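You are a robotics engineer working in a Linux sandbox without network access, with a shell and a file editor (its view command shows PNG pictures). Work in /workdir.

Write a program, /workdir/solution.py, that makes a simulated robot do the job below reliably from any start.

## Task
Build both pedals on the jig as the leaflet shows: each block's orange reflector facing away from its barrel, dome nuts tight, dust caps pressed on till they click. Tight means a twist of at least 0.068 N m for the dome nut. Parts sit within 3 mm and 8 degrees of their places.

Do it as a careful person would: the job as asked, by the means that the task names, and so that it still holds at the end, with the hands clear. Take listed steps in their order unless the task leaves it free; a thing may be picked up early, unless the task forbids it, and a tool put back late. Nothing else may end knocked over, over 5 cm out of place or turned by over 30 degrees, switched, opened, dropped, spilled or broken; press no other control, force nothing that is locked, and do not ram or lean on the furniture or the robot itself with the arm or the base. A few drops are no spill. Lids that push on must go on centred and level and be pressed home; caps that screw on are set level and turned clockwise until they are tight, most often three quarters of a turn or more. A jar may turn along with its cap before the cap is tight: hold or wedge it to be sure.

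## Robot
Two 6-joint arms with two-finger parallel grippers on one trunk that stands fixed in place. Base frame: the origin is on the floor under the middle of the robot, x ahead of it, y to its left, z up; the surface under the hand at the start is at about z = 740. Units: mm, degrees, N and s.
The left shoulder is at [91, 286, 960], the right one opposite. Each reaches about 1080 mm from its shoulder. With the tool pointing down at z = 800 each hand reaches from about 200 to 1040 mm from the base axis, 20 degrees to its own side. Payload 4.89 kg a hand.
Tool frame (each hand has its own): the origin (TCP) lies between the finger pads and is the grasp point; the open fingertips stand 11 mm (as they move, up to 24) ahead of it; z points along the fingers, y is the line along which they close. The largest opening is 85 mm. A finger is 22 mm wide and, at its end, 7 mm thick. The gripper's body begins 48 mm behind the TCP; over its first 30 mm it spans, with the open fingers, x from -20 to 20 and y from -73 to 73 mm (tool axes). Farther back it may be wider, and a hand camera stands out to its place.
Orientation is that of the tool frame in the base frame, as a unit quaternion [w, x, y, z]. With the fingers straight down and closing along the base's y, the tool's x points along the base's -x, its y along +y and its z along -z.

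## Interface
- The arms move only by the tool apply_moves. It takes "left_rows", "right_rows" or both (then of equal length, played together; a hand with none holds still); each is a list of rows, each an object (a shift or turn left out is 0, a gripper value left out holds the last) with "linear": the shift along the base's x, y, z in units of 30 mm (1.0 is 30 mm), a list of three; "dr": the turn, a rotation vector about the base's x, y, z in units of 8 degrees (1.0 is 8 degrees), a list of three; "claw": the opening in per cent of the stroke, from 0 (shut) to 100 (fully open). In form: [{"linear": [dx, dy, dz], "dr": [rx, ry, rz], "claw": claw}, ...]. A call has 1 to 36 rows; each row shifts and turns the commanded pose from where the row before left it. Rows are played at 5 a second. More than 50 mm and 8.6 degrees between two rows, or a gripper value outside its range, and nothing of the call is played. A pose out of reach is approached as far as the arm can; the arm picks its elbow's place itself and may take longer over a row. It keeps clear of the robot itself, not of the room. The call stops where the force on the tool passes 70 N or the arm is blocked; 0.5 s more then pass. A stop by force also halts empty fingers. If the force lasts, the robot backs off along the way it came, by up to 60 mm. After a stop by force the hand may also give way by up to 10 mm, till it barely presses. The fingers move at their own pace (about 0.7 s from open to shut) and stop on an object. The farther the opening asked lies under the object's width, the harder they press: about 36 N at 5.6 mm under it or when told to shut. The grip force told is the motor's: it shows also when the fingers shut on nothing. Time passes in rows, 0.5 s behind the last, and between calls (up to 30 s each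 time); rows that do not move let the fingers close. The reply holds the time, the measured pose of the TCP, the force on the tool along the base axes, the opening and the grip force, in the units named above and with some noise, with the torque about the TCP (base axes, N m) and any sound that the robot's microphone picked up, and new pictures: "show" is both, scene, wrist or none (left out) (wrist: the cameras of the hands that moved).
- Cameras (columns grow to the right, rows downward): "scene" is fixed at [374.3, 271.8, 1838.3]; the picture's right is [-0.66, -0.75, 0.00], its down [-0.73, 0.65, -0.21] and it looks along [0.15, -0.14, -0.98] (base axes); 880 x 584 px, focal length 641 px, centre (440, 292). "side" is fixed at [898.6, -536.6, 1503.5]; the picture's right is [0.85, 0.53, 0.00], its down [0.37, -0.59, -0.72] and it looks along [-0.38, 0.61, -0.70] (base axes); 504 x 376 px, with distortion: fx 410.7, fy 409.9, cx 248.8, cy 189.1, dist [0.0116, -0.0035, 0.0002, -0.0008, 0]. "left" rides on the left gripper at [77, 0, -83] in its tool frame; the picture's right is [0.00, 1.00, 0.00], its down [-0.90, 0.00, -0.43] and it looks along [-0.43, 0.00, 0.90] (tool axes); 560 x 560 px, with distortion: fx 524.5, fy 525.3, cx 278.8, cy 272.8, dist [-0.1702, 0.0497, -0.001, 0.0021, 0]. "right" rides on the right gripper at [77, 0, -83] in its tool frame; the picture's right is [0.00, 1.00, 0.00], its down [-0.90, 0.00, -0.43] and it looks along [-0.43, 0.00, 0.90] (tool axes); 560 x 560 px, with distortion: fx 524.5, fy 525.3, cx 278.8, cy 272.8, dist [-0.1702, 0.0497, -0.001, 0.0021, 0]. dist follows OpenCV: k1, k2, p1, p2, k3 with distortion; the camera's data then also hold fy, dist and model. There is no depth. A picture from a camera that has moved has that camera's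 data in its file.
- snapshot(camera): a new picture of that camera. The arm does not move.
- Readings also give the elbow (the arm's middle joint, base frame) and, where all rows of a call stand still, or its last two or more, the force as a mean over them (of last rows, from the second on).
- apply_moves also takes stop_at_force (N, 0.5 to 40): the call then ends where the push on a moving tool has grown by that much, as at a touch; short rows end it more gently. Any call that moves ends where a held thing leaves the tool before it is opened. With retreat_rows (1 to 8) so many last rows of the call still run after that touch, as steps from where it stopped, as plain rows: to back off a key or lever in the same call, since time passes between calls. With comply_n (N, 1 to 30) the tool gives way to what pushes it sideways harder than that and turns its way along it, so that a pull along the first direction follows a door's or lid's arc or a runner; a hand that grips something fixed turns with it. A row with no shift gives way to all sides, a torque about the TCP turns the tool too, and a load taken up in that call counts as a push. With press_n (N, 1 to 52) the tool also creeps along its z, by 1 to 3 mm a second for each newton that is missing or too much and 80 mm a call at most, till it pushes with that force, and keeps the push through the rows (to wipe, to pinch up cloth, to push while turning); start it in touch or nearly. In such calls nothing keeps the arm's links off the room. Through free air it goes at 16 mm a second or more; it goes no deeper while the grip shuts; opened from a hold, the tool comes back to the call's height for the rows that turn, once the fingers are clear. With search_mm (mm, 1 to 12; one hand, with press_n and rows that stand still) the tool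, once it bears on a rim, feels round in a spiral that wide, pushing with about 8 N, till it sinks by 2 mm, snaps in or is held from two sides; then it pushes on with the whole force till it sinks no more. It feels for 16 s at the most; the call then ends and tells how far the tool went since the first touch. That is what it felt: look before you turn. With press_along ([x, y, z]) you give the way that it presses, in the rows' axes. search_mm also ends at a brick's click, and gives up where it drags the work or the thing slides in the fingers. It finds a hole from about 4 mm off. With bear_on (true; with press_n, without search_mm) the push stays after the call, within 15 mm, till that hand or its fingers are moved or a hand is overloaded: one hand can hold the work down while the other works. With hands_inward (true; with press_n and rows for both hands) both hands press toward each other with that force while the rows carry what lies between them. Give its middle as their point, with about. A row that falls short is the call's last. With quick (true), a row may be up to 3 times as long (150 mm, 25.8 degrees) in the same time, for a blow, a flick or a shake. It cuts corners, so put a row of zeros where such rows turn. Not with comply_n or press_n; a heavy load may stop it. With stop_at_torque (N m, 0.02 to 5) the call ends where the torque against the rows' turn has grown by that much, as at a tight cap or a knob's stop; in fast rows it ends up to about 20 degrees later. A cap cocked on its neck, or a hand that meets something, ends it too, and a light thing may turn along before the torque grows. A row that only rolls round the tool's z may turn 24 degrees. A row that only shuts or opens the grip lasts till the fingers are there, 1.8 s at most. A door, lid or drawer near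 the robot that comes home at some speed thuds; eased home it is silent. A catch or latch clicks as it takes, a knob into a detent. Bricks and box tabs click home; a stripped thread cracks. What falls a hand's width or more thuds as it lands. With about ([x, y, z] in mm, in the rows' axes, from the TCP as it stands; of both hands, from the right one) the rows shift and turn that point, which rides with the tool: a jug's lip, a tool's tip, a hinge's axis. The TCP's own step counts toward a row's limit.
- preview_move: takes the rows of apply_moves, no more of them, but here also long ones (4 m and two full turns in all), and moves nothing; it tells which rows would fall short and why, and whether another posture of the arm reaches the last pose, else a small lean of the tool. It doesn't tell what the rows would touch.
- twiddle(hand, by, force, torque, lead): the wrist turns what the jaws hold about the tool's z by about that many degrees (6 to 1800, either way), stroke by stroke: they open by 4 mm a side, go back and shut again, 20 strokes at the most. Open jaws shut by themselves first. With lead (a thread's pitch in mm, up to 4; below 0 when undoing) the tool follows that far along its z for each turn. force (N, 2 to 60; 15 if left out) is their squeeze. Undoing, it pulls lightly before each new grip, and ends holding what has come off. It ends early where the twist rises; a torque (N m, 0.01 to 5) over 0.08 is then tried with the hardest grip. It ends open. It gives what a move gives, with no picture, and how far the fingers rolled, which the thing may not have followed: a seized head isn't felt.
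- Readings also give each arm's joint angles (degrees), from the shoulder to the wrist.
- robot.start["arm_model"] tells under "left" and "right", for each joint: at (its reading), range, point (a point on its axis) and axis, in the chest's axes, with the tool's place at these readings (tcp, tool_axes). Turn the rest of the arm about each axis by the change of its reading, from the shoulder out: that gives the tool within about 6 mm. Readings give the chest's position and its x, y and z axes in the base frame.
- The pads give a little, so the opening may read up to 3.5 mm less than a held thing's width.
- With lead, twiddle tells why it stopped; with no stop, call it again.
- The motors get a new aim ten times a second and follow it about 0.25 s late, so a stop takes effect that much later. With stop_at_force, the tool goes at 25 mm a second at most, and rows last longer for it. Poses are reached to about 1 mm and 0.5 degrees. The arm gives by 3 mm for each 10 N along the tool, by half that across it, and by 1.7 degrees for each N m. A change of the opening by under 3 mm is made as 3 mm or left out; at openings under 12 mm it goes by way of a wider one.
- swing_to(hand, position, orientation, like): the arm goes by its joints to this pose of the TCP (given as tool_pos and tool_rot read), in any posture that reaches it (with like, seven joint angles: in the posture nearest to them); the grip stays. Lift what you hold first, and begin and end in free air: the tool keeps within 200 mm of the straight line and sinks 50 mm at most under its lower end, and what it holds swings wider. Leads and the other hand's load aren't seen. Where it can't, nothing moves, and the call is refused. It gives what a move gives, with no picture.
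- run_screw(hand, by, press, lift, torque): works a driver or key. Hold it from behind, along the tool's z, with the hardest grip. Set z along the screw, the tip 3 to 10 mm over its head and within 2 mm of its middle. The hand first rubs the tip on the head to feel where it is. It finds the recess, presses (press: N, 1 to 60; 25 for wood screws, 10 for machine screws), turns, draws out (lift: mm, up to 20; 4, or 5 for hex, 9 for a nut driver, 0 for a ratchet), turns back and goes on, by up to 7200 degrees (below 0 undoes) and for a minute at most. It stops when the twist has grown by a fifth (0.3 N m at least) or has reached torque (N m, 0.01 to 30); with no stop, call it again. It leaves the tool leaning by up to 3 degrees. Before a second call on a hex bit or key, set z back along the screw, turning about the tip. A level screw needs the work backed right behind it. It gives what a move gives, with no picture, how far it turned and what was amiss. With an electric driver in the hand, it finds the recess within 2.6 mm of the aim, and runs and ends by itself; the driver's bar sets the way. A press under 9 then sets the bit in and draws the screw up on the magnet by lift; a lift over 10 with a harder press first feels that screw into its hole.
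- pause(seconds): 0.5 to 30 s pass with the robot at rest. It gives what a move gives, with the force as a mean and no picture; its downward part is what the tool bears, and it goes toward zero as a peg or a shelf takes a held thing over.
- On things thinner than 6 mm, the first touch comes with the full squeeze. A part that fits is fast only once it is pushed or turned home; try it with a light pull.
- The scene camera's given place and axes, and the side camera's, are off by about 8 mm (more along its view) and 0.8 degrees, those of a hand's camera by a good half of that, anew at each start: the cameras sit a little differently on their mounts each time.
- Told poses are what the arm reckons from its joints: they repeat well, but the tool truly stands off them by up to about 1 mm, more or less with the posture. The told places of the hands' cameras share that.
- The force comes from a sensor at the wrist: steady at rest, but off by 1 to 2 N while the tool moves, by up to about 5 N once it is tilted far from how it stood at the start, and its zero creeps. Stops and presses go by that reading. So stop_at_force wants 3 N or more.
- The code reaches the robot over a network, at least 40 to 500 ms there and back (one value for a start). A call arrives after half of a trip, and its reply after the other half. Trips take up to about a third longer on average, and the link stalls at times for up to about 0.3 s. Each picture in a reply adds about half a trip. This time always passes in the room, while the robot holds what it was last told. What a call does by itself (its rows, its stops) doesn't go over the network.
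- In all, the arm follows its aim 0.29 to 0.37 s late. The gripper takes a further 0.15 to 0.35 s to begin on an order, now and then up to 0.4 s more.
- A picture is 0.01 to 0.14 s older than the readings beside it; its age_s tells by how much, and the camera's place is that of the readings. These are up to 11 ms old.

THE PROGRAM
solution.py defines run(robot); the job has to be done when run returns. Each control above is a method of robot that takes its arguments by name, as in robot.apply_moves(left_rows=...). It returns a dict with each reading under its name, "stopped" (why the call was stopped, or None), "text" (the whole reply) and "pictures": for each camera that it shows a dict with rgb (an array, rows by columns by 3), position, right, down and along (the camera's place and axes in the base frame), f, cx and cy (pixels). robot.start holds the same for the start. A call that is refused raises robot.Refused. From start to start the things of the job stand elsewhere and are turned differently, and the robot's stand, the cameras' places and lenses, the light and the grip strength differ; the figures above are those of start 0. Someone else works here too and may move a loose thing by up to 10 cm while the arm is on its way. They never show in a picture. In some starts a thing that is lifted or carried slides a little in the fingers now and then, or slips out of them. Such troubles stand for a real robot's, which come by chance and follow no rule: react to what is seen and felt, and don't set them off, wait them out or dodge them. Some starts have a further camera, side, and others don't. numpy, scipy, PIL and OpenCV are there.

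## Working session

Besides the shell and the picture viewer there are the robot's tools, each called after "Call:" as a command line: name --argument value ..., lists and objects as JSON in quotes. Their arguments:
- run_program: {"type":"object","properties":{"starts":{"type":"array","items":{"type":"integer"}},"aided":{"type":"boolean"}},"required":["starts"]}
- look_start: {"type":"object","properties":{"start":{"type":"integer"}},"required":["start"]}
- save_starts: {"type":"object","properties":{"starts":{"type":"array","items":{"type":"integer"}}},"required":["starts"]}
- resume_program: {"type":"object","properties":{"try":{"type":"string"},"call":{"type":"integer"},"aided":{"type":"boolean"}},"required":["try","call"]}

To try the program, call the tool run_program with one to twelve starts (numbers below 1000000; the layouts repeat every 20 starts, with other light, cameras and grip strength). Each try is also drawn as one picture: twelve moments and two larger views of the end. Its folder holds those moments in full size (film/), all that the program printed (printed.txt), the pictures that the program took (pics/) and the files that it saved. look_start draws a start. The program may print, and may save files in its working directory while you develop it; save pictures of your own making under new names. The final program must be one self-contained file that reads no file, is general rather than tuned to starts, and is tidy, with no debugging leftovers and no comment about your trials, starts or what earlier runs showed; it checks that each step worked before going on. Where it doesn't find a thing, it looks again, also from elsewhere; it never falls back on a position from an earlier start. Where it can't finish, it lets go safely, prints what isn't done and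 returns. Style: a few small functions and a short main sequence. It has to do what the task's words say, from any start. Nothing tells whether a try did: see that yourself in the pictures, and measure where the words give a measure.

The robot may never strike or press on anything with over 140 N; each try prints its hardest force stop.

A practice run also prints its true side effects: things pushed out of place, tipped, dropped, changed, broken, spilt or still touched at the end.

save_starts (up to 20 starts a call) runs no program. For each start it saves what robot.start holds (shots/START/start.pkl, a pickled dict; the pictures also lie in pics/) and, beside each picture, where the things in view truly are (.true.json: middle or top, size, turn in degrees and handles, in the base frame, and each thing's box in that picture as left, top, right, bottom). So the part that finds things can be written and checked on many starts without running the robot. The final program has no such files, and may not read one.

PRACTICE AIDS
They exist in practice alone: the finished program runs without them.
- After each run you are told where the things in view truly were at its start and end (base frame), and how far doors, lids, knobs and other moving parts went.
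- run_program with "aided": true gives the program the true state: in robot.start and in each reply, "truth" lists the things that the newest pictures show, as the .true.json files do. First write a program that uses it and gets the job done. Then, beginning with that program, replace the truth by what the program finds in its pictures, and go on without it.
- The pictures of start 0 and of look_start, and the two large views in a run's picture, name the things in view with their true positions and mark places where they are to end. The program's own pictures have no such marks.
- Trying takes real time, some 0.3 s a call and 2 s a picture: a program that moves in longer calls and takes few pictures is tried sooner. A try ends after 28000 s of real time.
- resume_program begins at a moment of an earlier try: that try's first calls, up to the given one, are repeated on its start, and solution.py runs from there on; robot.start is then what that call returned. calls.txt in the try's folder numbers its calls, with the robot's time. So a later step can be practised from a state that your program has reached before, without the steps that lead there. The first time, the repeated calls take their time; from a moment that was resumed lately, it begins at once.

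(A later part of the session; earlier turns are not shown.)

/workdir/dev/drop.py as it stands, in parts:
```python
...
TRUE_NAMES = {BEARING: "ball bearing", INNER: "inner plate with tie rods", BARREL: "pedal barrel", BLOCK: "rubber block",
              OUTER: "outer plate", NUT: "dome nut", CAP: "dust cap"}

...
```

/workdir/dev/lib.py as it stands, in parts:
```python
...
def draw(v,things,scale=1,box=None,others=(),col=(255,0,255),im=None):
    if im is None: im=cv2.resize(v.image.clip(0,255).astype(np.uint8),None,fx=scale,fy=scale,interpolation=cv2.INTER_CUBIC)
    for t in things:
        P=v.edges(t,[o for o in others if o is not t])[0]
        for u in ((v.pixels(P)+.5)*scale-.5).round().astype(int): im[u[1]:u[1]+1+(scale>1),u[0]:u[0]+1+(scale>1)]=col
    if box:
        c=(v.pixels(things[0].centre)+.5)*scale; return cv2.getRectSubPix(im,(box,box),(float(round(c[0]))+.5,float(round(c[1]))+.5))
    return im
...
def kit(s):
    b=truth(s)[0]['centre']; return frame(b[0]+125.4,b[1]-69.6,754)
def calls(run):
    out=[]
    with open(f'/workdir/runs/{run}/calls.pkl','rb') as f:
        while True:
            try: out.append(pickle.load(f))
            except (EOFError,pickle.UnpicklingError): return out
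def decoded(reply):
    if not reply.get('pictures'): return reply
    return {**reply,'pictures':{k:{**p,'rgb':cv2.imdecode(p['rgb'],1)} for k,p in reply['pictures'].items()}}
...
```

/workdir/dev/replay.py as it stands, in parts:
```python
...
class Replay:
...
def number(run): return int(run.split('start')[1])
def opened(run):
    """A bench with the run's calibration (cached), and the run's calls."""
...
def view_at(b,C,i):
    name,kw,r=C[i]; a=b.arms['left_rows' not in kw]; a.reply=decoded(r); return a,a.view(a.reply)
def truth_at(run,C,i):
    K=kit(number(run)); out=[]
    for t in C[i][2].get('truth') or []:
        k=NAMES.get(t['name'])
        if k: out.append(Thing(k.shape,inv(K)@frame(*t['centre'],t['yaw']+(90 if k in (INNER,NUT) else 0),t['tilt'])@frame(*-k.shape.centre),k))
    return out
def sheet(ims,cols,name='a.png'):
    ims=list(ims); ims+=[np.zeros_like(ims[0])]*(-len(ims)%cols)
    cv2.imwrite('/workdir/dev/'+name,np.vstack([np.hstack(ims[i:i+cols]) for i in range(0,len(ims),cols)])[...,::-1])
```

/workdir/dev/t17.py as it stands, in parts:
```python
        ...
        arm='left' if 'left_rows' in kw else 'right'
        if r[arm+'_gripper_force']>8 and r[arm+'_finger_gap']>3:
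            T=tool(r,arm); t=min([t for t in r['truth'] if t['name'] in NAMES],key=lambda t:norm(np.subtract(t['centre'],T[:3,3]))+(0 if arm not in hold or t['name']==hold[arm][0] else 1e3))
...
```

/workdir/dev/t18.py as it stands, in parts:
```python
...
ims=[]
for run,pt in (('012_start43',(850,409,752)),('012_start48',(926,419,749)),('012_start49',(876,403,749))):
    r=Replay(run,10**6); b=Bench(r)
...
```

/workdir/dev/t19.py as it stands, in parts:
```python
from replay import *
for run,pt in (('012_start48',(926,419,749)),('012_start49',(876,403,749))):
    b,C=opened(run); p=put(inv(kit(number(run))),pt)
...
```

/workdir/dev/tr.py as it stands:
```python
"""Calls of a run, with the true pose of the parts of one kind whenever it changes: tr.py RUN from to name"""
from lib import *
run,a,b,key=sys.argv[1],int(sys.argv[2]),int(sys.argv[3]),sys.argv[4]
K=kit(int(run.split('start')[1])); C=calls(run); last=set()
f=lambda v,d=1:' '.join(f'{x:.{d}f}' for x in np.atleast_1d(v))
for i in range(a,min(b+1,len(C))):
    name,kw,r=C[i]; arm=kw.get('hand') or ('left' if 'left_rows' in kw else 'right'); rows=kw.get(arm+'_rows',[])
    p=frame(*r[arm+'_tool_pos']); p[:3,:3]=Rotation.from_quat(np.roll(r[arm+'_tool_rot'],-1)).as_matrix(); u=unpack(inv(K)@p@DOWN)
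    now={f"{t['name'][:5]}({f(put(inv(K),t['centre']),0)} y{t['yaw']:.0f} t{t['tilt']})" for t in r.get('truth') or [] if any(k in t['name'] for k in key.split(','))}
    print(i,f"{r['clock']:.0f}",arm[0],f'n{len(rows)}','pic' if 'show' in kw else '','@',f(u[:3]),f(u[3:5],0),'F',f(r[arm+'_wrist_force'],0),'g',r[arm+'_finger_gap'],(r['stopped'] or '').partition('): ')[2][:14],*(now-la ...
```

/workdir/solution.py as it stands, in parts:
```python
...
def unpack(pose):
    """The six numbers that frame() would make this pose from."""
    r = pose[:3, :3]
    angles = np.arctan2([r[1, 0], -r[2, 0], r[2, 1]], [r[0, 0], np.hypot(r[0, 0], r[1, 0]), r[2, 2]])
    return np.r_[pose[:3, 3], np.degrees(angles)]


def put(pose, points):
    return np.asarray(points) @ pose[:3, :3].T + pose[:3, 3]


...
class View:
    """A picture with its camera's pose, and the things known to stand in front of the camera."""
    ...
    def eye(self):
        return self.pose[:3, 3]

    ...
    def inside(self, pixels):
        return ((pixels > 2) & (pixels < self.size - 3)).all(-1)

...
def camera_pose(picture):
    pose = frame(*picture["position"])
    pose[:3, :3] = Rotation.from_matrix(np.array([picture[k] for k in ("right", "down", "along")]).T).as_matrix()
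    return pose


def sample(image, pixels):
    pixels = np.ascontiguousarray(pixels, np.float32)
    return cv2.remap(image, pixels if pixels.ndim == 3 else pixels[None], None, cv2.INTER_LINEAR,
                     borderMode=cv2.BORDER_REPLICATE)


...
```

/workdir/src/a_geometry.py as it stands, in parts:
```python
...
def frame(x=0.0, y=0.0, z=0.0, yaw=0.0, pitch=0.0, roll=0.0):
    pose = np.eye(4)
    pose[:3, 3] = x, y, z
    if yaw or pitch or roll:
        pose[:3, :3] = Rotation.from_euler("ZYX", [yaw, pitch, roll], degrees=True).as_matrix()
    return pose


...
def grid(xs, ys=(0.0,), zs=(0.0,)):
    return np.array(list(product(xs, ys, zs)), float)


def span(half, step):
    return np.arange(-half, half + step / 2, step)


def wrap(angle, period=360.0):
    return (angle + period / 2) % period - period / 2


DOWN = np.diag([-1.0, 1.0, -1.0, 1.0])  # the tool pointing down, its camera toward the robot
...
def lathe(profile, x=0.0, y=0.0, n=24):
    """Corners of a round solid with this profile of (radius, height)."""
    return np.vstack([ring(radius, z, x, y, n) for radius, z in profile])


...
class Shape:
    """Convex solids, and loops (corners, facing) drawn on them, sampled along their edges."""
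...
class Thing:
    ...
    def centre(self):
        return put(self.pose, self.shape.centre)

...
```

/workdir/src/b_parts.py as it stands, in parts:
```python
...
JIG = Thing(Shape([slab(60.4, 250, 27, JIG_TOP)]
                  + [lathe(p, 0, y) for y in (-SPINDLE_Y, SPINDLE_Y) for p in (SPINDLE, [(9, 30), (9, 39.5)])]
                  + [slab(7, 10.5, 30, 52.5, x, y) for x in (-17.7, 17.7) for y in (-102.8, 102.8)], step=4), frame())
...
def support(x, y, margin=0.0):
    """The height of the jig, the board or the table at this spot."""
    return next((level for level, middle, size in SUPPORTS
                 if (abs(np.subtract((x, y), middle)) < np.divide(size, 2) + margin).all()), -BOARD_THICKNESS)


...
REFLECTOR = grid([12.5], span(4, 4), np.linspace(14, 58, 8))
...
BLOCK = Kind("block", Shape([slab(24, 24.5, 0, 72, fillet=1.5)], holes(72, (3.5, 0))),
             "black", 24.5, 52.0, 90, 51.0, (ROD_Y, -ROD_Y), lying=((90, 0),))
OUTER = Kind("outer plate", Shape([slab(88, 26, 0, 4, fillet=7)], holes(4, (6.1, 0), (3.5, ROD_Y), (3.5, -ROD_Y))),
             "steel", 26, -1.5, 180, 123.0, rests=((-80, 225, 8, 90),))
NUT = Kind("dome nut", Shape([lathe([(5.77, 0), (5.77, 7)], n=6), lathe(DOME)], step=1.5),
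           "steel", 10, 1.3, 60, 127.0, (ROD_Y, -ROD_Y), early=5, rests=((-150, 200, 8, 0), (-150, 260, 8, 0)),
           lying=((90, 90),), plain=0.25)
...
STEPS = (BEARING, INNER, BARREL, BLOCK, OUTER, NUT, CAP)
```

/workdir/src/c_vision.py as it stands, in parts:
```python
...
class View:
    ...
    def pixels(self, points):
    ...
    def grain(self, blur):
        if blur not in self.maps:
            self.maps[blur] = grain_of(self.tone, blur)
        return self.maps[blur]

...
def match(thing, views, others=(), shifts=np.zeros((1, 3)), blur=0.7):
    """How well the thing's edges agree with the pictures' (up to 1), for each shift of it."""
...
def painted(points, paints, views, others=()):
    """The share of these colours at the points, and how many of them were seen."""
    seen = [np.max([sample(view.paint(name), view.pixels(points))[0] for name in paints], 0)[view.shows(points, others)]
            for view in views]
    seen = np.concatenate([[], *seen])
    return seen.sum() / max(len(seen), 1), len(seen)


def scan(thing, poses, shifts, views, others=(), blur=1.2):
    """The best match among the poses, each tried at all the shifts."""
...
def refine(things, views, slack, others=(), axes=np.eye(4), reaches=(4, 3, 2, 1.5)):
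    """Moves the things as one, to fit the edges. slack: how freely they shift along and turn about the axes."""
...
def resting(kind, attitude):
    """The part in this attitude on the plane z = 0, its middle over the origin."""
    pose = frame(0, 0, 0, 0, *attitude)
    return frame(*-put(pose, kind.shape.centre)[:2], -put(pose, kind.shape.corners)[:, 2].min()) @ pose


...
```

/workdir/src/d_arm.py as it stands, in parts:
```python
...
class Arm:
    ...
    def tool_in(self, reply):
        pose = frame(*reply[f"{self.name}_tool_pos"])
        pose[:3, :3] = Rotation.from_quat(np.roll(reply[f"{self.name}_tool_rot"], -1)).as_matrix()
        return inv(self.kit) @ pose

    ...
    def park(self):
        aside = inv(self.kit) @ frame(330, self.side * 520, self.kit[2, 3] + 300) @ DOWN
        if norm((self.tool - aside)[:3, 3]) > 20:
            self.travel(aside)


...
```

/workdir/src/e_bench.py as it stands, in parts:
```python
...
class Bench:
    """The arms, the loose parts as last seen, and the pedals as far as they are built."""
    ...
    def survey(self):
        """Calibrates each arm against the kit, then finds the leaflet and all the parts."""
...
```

```bash
cd /workdir/dev && cat > drops.py <<'E'
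"""Index of the deliberate drops: run, kind, true centre/yaw/tilt, calls with the first views and with the close views."""
from replay import *
import re
def build():
    out=[]
    for s in (40,41,42,43,44,45,47,48,49,50,51):
        run=f'012_start{s}'; f=f'cache/{run}.pkl'
        if not os.path.exists(f):
            r=Replay(run,10**6); b=Bench(r)
            for a in b.arms: a.park()
            r.snapshot(); b.detect=lambda *a,**k:None; b.survey(); pickle.dump(([(a.kit,a.mount) for a in b.arms],b.leaflet.pose),open(f,'wb'))
        C=calls(run); pauses=[i for i,c in enumerate(C) if c[0]=='pause' and c[1]['seconds']==2]
        lines=[l for l in open(f'../runs/{run}/log.txt') if l.startswith(' DROP')]
        for p,l,nxt in zip(pauses,lines,pauses[1:]+[len(C)]):
            name=re.match(r' DROP ([a-z ]+) \d',l).group(1); pics=[i for i in range(p,nxt) if C[i][0]=='apply_moves' and C[i][2].get('pictures')]
            d=dict(run=run,name=name,at=p,first=pics[:2])
            if 'unseen' not in l:
                v=re.findall(r'-?\d+\.?\d*',l); d.update(centre=np.array(v[2:5],float),yaw=float(v[5]),tilt=float(v[6]),close=pics[2:5])
            out.append(d)
    return out
if not os.path.exists('cache/drops.pkl'): pickle.dump(build(),open('cache/drops.pkl','wb'))
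DROPS=pickle.load(open('cache/drops.pkl','rb'))
KINDS={k.name:k for k in STEPS}
_open={}
def views_of(d,key='close'):
    if d['run'] not in _open: _open.clear(); _open[d['run']]=opened(d['run'])
    b,C=_open[d['run']]; return b,[view_at(b,C,i)[1] for i in d[key]]
def crop(v,p,half,size):
    u=v.pixels(p); return cv2.resize(cv2.getRectSubPix(v.image.astype(np.float32),(2*half,2*half),(float(u[0]),float(u[1]))),(size,size),interpolation=cv2.INTER_CUBIC).clip(0,255).astype(np.uint8)
E
cat > t20.py <<'E'
from drops import *
ims=[]
for d in [d for d in DROPS if d['name']=='dome nut' and 'centre' in d and d['centre'][2]<10][:14]+[d for d in DROPS if d['name']=='dust cap' and 'centre' in d][:7]:
    b,V=views_of(d)
    for v in V[:3]:
        im=crop(v,d['centre'],22 if 'nut' in d['name'] else 36,150); cv2.putText(im,f"{d['run'][-2:]} t{d['tilt']:.0f}",(2,12),0,.45,(255,255,0)); ims.append(im)
sheet(ims,9)
E
python t20.py
```

```text
(no output)
```

View /workdir/dev/a.png

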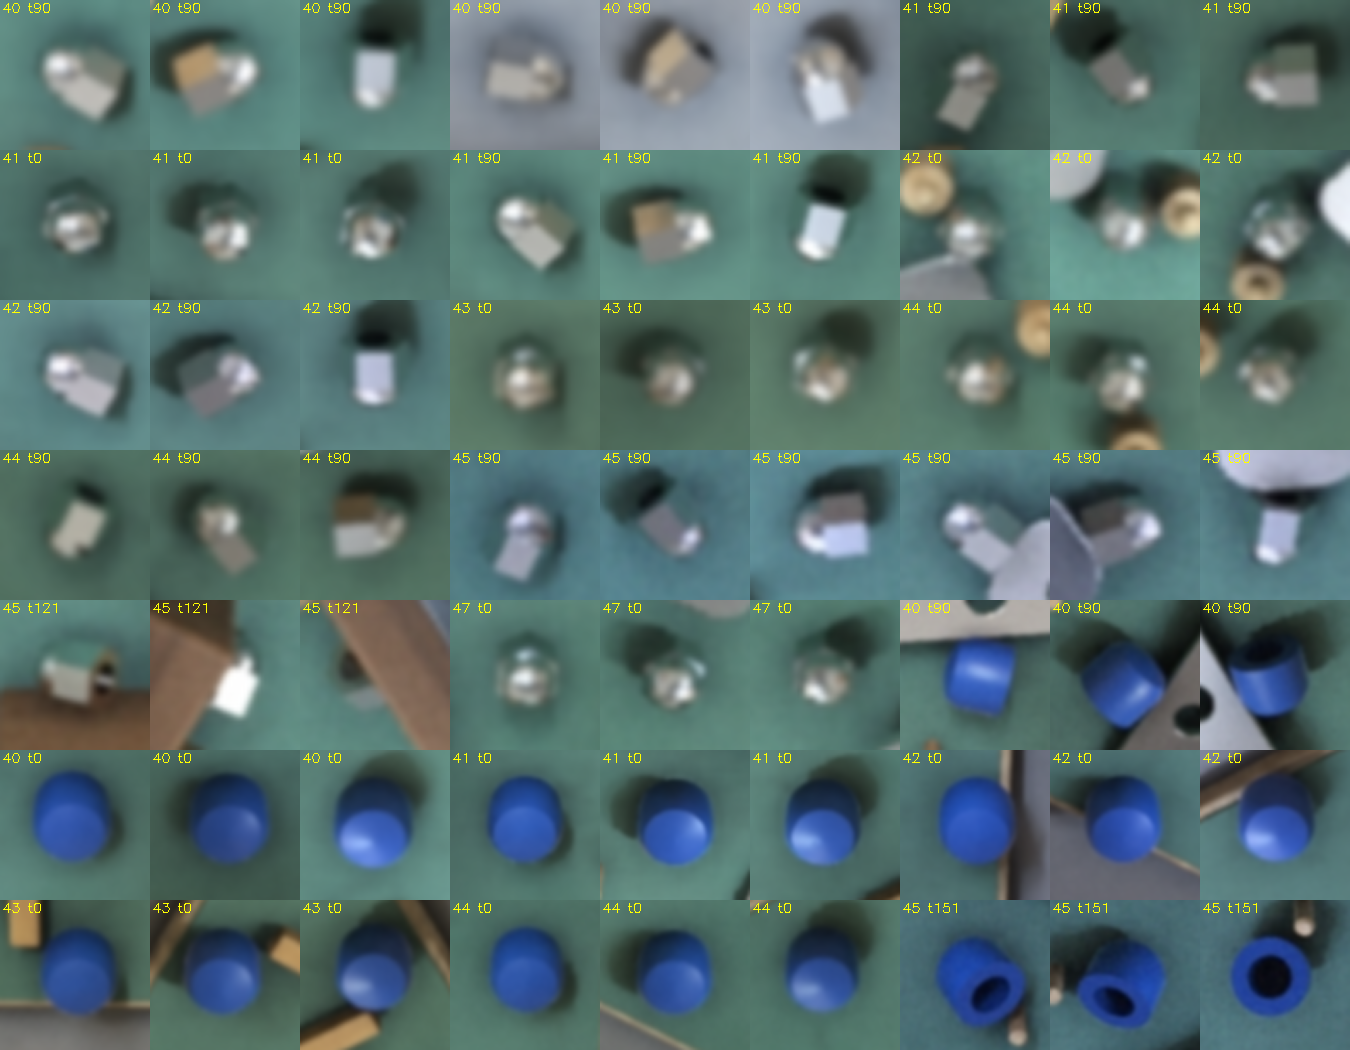

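```bash
cd /workdir/dev && cat > t21.py <<'E'
from drops import *
def nut(h,r,top,cyl):
    dome=[(r,h-2)]+[(r*np.cos(a),cyl+(top-cyl)*np.sin(a)) for a in np.radians([0,22,44,66,85])]
    return Shape([lathe([(5.77,0),(5.77,h)],n=6),lathe(dome)],step=1.5)
data=[]
for d in [d for d in DROPS if d['name']=='dome nut' and 'centre' in d and d['centre'][2]<10 and d['tilt'] in (0,90)]:
    b,V=views_of(d); lvl=support(*d['centre'][:2])
    for v in V: v.grain(.7); v.grain(1.2)
    att=(90,0) if d['tilt'] else (0,0)
    best=[]
    for att in ((0,0),(90,90),(90,0)):
        pose=resting(NUT,att)
        t=scan(Thing(NUT.shape,pose,NUT),[frame(*d['centre'][:2],lvl,y)@pose for y in range(0,360 if att[0] else 60,10)],grid(span(3,1),span(3,1)),V)
        t,=refine([t],V,(2,2,.3,0,0,5)); best.append((round(match(t,V)[0],2),t))
    print(d['run'][-2:],d['tilt'],d['yaw'],[s for s,_ in best],[(t.centre-d['centre']).round(1).tolist() for _,t in best[:2]])
    data.append((d,[(v.pose,v.image.astype(np.uint8)) for v in V],best[d['tilt']>0][1].pose))
    if len(data)<=12:
        for v in V[:3]: ims=globals().setdefault('IMS',[]); ims.append(draw(v,[best[d['tilt']>0][1]],4,150))
sheet(IMS,9)
print(resting(NUT,(90,90)),resting(NUT,(90,0)))
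E
python t21.py
```

```text
40 90.0 -34.0 [np.float64(0.3), np.float64(0.36), np.float64(0.36)] [[-0.6, 0.9, 0.4], [1.7, -1.3, -0.2]]
40 90.0 167.0 [np.float64(0.25), np.float64(0.31), np.float64(0.31)] [[-0.7, -2.0, 0.5], [0.8, 0.1, -0.2]]
41 90.0 -117.0 [np.float64(0.32), np.float64(0.34), np.float64(0.34)] [[1.3, -1.4, 1.5], [1.5, 1.4, 0.8]]
41 0.0 -159.0 [np.float64(0.46), np.float64(0.24), np.float64(0.24)] [[-0.6, 0.0, 0.4], [-2.6, 1.9, -0.2]]
41 90.0 137.0 [np.float64(0.28), np.float64(0.36), np.float64(0.36)] [[-1.1, 1.4, 1.5], [0.8, -1.4, 0.8]]
42 0.0 61.0 [np.float64(0.47), np.float64(0.28), np.float64(0.28)] [[0.5, -0.3, 0.4], [-2.5, 0.9, -0.3]]
42 90.0 151.0 [np.float64(0.27), np.float64(0.36), np.float64(0.36)] [[1.4, 0.6, 0.5], [1.5, -0.9, -0.2]]
43 0.0 -154.0 [np.float64(0.44), np.float64(0.35), np.float64(0.35)] [[0.5, 0.1, -0.5], [3.5, 2.3, -1.2]]
44 0.0 -127.0 [np.float64(0.44), np.float64(0.3), np.float64(0.3)] [[-0.2, 0.9, 0.4], [2.6, 3.0, -0.3]]
44 90.0 -113.0 [np.float64(0.33), np.float64(0.32), np.float64(0.32)] [[-1.0, -0.3, 1.5], [1.0, 2.3, 0.7]]
45 90.0 -113.0 [np.float64(0.32), np.float64(0.38), np.float64(0.38)] [[1.6, -1.3, 2.6], [1.3, 1.7, 1.8]]
45 90.0 -39.0 [np.float64(0.21), np.float64(0.33), np.float64(0.33)] [[-0.4, 0.1, 2.4], [1.7, -1.9, 1.7]]
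47 0.0 -93.0 [np.float64(0.42), np.float64(0.24), np.float64(0.24)] [[-0.1, 0.4, 0.4], [-2.1, 3.0, -0.2]]
47 90.0 11.0 [np.float64(0.34), np.float64(0.34), np.float64(0.34)] [[0.4, 1.1, 1.5], [-1.7, -0.8, 0.8]]
47 90.0 -98.0 [np.float64(0.39), np.float64(0.36), np.float64(0.36)] [[0.3, -0.0, 2.5], [-0.2, 0.7, 1.7]]
48 90.0 -61.0 [np.float64(0.36), np.float64(0.42), np.float64(0.42)] [[-0.4, -0.7, 2.5], [2.1, -2.3, 1.7]]
49 90.0 48.0 [np.float64(0.27), np.float64(0.37), np.float64(0.37)] [[-0.3, -0.5, 1.4], [1.4, 2.4, 0.7]]
49 90.0 -92.0 [np.float64(0.43), np.float64(0.36), np.float64(0.36)] [[0.8, 0.8, 1.5], [0.1, -0.1, 0.7]]
50 0.0 -177.0 [np.float64(0.44), np.float64(0.29), np.float64(0.29)] [[-1.0, -0.2, -0.6], [0.5, 1.5, -1.3]]
51 0.0 -59.0 [np.float64(0.41), np.float64(0.3), np.float64(0.3)] [[-0.3, -0.8, 0.4], [2.9, 0.5, -0.2]]
51 90.0 -156.0 [np.float64(0.33), np.float64(0.38), np.float64(0.38)] [[0.5, -1.5, 1.5], [1.2, 0.0, 0.7]]
[[ 0.    1.    0.   -0.  ]
 [ 0.    0.   -1.    6.49]
 [-1.    0.    0.    5.77]
 [ 0.    0.    0.    1.  ]] [[ 0.    0.    1.   -6.49]
 [ 0.    1.    0.    0.  ]
 [-1.    0.    0.    5.77]
 [ 0.    0.    0.    1.  ]]
```

View /workdir/dev/a.png

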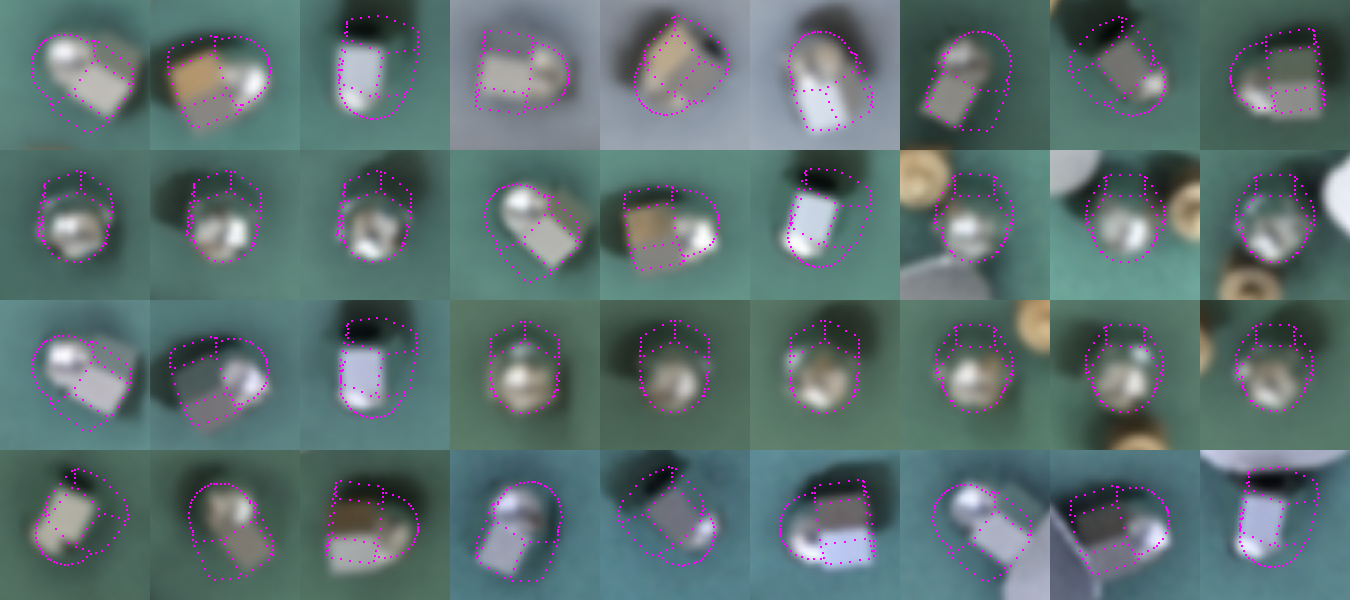

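```bash
cd /workdir/dev && cat > t21.py <<'E'
from drops import *
def nut(h,r,top,cyl):
    dome=[(r,h-2)]+[(r*np.cos(a),cyl+(top-cyl)*np.sin(a)) for a in np.radians([0,22,44,66,85])]
    return Shape([lathe([(5.77,0),(5.77,h)],n=6),lathe(dome)],step=1.5)
variants=[(7,4.8,13,8.2),(8,4.8,13,8.2),(8.5,4.8,13,8.5),(8,4.5,12.5,8),(8,4.8,12.8,8),(8,4.2,13,8.8),(9,4.5,13,9)]
shapes=[nut(*v) for v in variants]; S={0:[],90:[]}; IMS=[]
for d in [d for d in DROPS if d['name']=='dome nut' and 'centre' in d and d['centre'][2]<10 and d['tilt'] in (0,90)]:
    b,V=views_of(d); lvl=support(*d['centre'][:2]); best=[]
    for att in ((0,0),(0,90)):
        pose=resting(NUT,att)
        t=scan(Thing(shapes[1],pose,NUT),[frame(*d['centre'][:2],lvl,y)@pose for y in range(0,360 if att[1] else 60,10)],grid(span(3,1),span(3,1)),V)
        t,=refine([t],V,(2,2,.3,0,0,5)); best.append((float(round(match(t,V)[0],2)),t))
    t=best[d['tilt']>0][1]
    S[d['tilt']].append([match(refine([Thing(s,t.pose)],V,(2,2,.3,0,0,5))[0],V)[0] for s in shapes])
    print(d['run'][-2:],d['tilt'],[s for s,_ in best],(t.centre-d['centre']).round(1).tolist())
    if len(IMS)<27: IMS+=[draw(v,[t],4,150) for v in V[:3]]
sheet(IMS,9); print(np.mean(S[0],0),np.mean(S[90],0))
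E
python t21.py
```

```text
40 90.0 [0.31, 0.49] [0.4, 0.3, -1.1]
40 90.0 [0.25, 0.45] [-0.5, -0.1, -1.0]
41 90.0 [0.32, 0.49] [0.7, -1.0, -0.0]
41 0.0 [0.44, 0.36] [-0.6, 0.1, 0.3]
41 90.0 [0.3, 0.5] [-0.6, 0.5, -0.1]
42 0.0 [0.46, 0.33] [0.5, -0.4, 0.4]
42 90.0 [0.29, 0.45] [-0.1, 0.4, -1.0]
43 0.0 [0.45, 0.33] [0.5, 0.2, -0.6]
44 0.0 [0.44, 0.35] [-0.4, 0.9, 0.3]
44 90.0 [0.34, 0.46] [-0.5, 0.1, -0.1]
45 90.0 [0.34, 0.49] [0.6, -0.5, 0.9]
45 90.0 [0.18, 0.46] [0.2, 0.1, 1.0]
47 0.0 [0.41, 0.3] [-0.0, 0.5, 0.4]
47 90.0 [0.36, 0.47] [-0.3, -0.2, 0.0]
47 90.0 [0.37, 0.49] [0.0, -0.2, 0.9]
48 90.0 [0.36, 0.52] [0.6, -0.3, 0.9]
49 90.0 [0.29, 0.49] [0.0, 0.2, -0.0]
49 90.0 [0.41, 0.47] [0.2, 0.4, -0.0]
50 0.0 [0.42, 0.34] [-0.9, -0.1, -0.7]
51 0.0 [0.42, 0.37] [-0.2, -0.7, 0.3]
51 90.0 [0.3, 0.48] [0.1, 0.2, -0.1]
[0.44 0.43 0.42 0.45 0.43 0.45 0.42] [0.5  0.48 0.47 0.47 0.48 0.47 0.47]
```

View /workdir/dev/a.png

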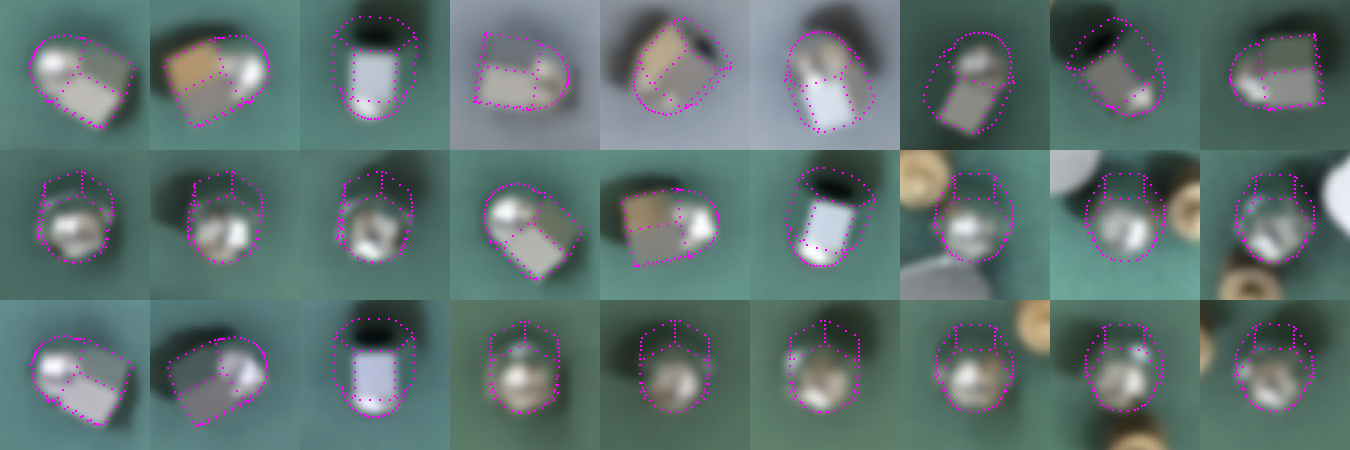

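```bash
cd /workdir/dev && grep -l twiddle ../runs/*/solution.py | head; python tr.py 011_start23 277 280 block | cut -c1-130; python - <<'E'
from replay import *
import resource
mem=lambda:round(resource.getrusage(0).ru_maxrss/1e3)
print('base',mem())
ims=[]
for run in ('012_start43','012_start48','012_start40'):
    b,C=opened(run); idx=[i for i in range(60) if C[i][2].get('pictures') and C[i][0]=='apply_moves']
    views=[view_at(b,C,i)[1] for i in idx[7:13]+idx[20:26]]
    G=grid(np.arange(500,-400,-3.),np.arange(900,-900,-3.),[-14]).reshape(300,600,3); acc=0;w=1e-3
    s=View(decoded(C[3][2] if C[3][2].get('pictures') else C[0][2])['pictures']['scene'],np.eye(4)); s.pose=inv(b.arms[0].kit)@camera_pose(C[0][2]['pictures']['scene'])
    for v,k in [(v,1) for v in views]+[(s,.05)]:
        u=v.pixels(G); m=(v.inside(u)&(put(inv(v.pose),G)[...,2]>0))[...,None]*k; acc=acc+sample(v.image,u)*m; w=w+m
    im=(acc/w).astype(np.uint8)
    for x in (300,400,-300): im[int((500-x)/3),::6]=(255,0,0)
    for y in (600,-600): im[::6,int((900-y)/3)]=(255,0,0)
    ims.append(im); print(run,unpack(kit(number(run)))[:2],mem())
sheet(ims,2)
E
```

```text
../runs/005_start0/solution.py
../runs/006_start0/solution.py
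277 655 r n1 pic @ 93.9 -442.8 61.9 13 -0 F 0 -1 2 g 24.1  rubbe(-1 106 87 y89 t0) rubbe(169 365 -2 y-101 t90) rubbe(95 -442 22 y-
278 657 r n5  @ 93.9 -442.9 82.4 13 -0 F 0 -2 1 g 24.1  rubbe(95 -442 43 y-167 t0)
279 662 r n19  @ -0.2 -43.4 240.5 -91 -0 F 0 -1 1 g 24.1  rubbe(-0 -43 197 y89 t0)
280 663 r n1 pic @ -0.2 -43.8 240.1 -91 -0 F 0 -1 0 g 24.1  rubbe(-0 -44 197 y89 t0)
base 95
012_start43 [681.4  44.4] 309
012_start48 [781.4  44.4] 403
012_start40 [681.4 144.4] 408
```

View /workdir/dev/a.png

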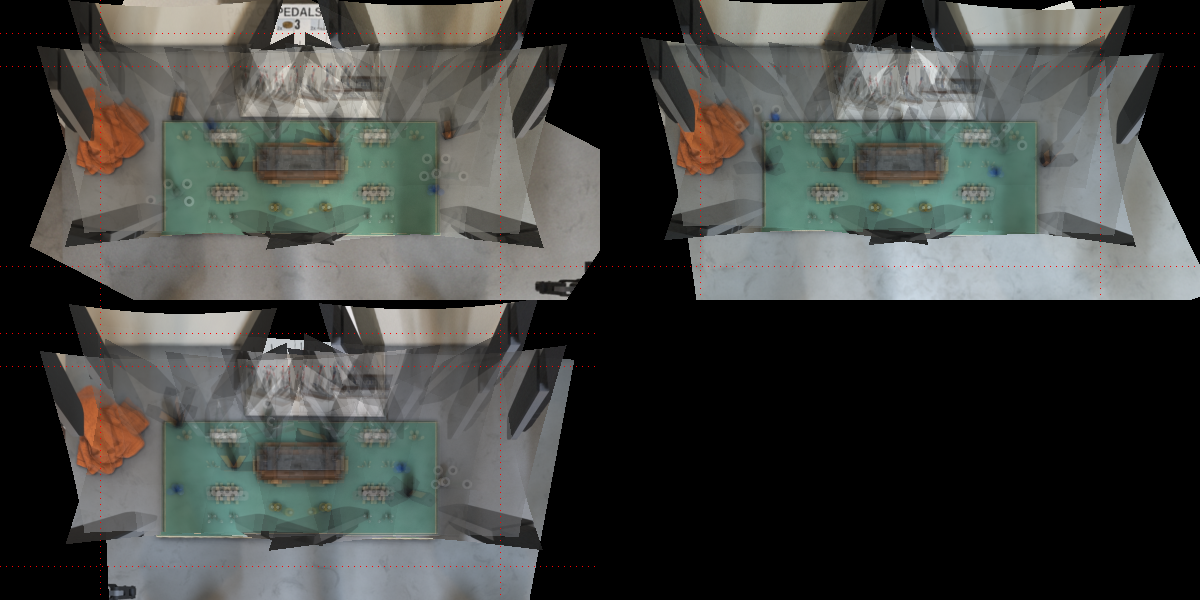

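```bash
cd /workdir/dev && cat > t22.py <<'E'
from replay import *
IMS=[]
for run in ('011_start25','011_start33','011_start29','011_start36'):
    b,C=opened(run)
    for i,(n,kw,r) in enumerate(C):
        if i>150 and r.get('pictures') and r[('left' if 'left_rows' in kw else 'right')+'_finger_gap']>80:
            a=b.arms['left_rows' not in kw]; T=a.tool_in(r)
            if abs(T[2,3]-215)>3: continue
            a,v=view_at(b,C,i); side=np.sign(T[1,3]); ts=[t for t in truth_at(run,C,i) if abs(t.centre[0])<10 and abs(t.centre[1]-75*side)<40 and t.centre[2]>40]
            out=[]
            for t in ts:
                if t.kind is not BLOCK: continue
                oth=[JIG]+[o for o in ts if o is not t]; y0=75*side+31*np.sign(t.centre[1]-75*side); nom=90*np.sign(t.centre[1]-75*side)
                yaws=span(45,3)[:-1]; sc=[match(Thing(BLOCK.shape,frame(0,y0,51,nom+y)),[v],oth,grid(span(2,1),span(1,1)),1.2).max() for y in yaws]
                k=int(np.argmax(sc)); s=scan(t,[frame(0,y0,51,nom+yaws[k])],grid(span(2,1),span(1,1)),[v],oth); s,=refine([s],[v],(1,1,1,0,0,5),oth)
                sh,c=painted(put(s.pose,REFLECTOR),('orange',),[v],oth)
                out.append(f"true {wrap(unpack(t.pose)[3]-nom):.0f} est {wrap(unpack(s.pose)[3]-nom):.1f} sc {sc[k]:.2f}/{sc[15]:.2f} eye {put(inv(s.pose),v.eye)[0]:.0f} or {sh:.2f}")
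            if out: print(run[-2:],i,f'{unpack(T@DOWN)[3]:.0f}','plate' if any(t.kind is OUTER for t in ts) else '',' | '.join(out))
            if len(out)==2 and len(IMS)<8 and run[-2:] in '25 33': IMS.append(cv2.resize(v.image.clip(0,255).astype(np.uint8)[60:500,60:500],(330,330)))
sheet(IMS,4)
E
python t22.py
```

```text
25 196 -90  true 0 est 0.1 sc 0.69/0.69 eye 68 or 1.00
25 218 92  true 51 est -39.1 sc 0.66/0.22 eye -105 or 0.00 | true 3 est 2.5 sc 0.57/0.57 eye 69 or 1.00
25 241 90  true 0 est 0.5 sc 0.59/0.59 eye -126 or 0.00
25 263 -90  true 0 est -0.3 sc 0.71/0.71 eye -131 or 0.00 | true -2 est -2.2 sc 0.67/0.66 eye 69 or 1.00
25 282 -88 plate true 50 est -36.6 sc 0.56/0.43 eye 54 or 0.00 | true 2 est -32.5 sc 0.39/0.00 eye -106 or 0.00
25 318 89 plate true 0 est -0.7 sc 0.55/0.54 eye 65 or 1.00 | true -2 est -14.8 sc 0.38/0.00 eye -122 or 0.00
33 196 -90  true -1 est 0.1 sc 0.62/0.61 eye 73 or 1.00
33 218 90  true 0 est -0.8 sc 0.75/0.75 eye -131 or 0.00 | true 0 est 0.0 sc 0.62/0.62 eye 68 or 1.00
33 239 90  true -1 est -10.9 sc 0.61/0.61 eye -129 or 0.00
33 263 -89  true 1 est 1.1 sc 0.73/0.73 eye -135 or 0.00 | true 39 est 39.1 sc 0.65/0.21 eye 56 or 1.00
33 282 -91 plate true -1 est -7.1 sc 0.61/0.52 eye 74 or 1.00 | true 0 est 24.5 sc 0.36/0.16 eye -123 or 0.00
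33 302 92 plate true 1 est 12.9 sc 0.62/0.52 eye 71 or 0.99 | true 39 est 39.3 sc 0.55/0.25 eye -109 or 0.00
29 198 90  true -3 est -2.1 sc 0.78/0.76 eye -132 or 0.00
29 222 91  true -3 est -3.0 sc 0.71/0.69 eye -137 or 0.00 | true 1 est 1.3 sc 0.53/0.50 eye 75 or 1.00
29 243 90  true 0 est 0.1 sc 0.54/0.54 eye -136 or 0.00
29 265 89  true -1 est -0.5 sc 0.56/0.56 eye 70 or 1.00 | true 2 est 2.1 sc 0.58/0.58 eye -130 or 0.00
29 284 -91 plate true -3 est -2.9 sc 0.59/0.51 eye 70 or 1.00 | true 0 est 17.2 sc 0.38/0.16 eye -126 or 0.00
29 304 92 plate true -1 est 10.0 sc 0.60/0.47 eye 74 or 1.00 | true 2 est -24.3 sc 0.39/0.21 eye -126 or 0.00
36 194 -90  true 0 est 0.2 sc 0.65/0.65 eye 74 or 1.00
36 215 -90  true 0 est 0.1 sc 0.64/0.63 eye -135 or 0.00 | true 0 est -0.7 sc 0.57/0.57 eye 74 or 1.00
36 238 -90  true 1 est 0.4 sc 0.72/0.72 eye 72 or 1.00
36 259 90  true 1 est 1.0 sc 0.59/0.58 eye 72 or 1.00 | true 1 est -2.7 sc 0.63/0.62 eye -134 or 0.00
36 278 -91 plate true 0 est -30.7 sc 0.51/0.27 eye -121 or 0.00 | true 0 est 16.8 sc 0.63/0.55 eye 69 or 0.95
36 315 -90 plate true 1 est -11.6 sc 0.52/0.34 eye -98 or 0.00 | true 1 est 0.6 sc 0.66/0.64 eye 45 or 0.55
```

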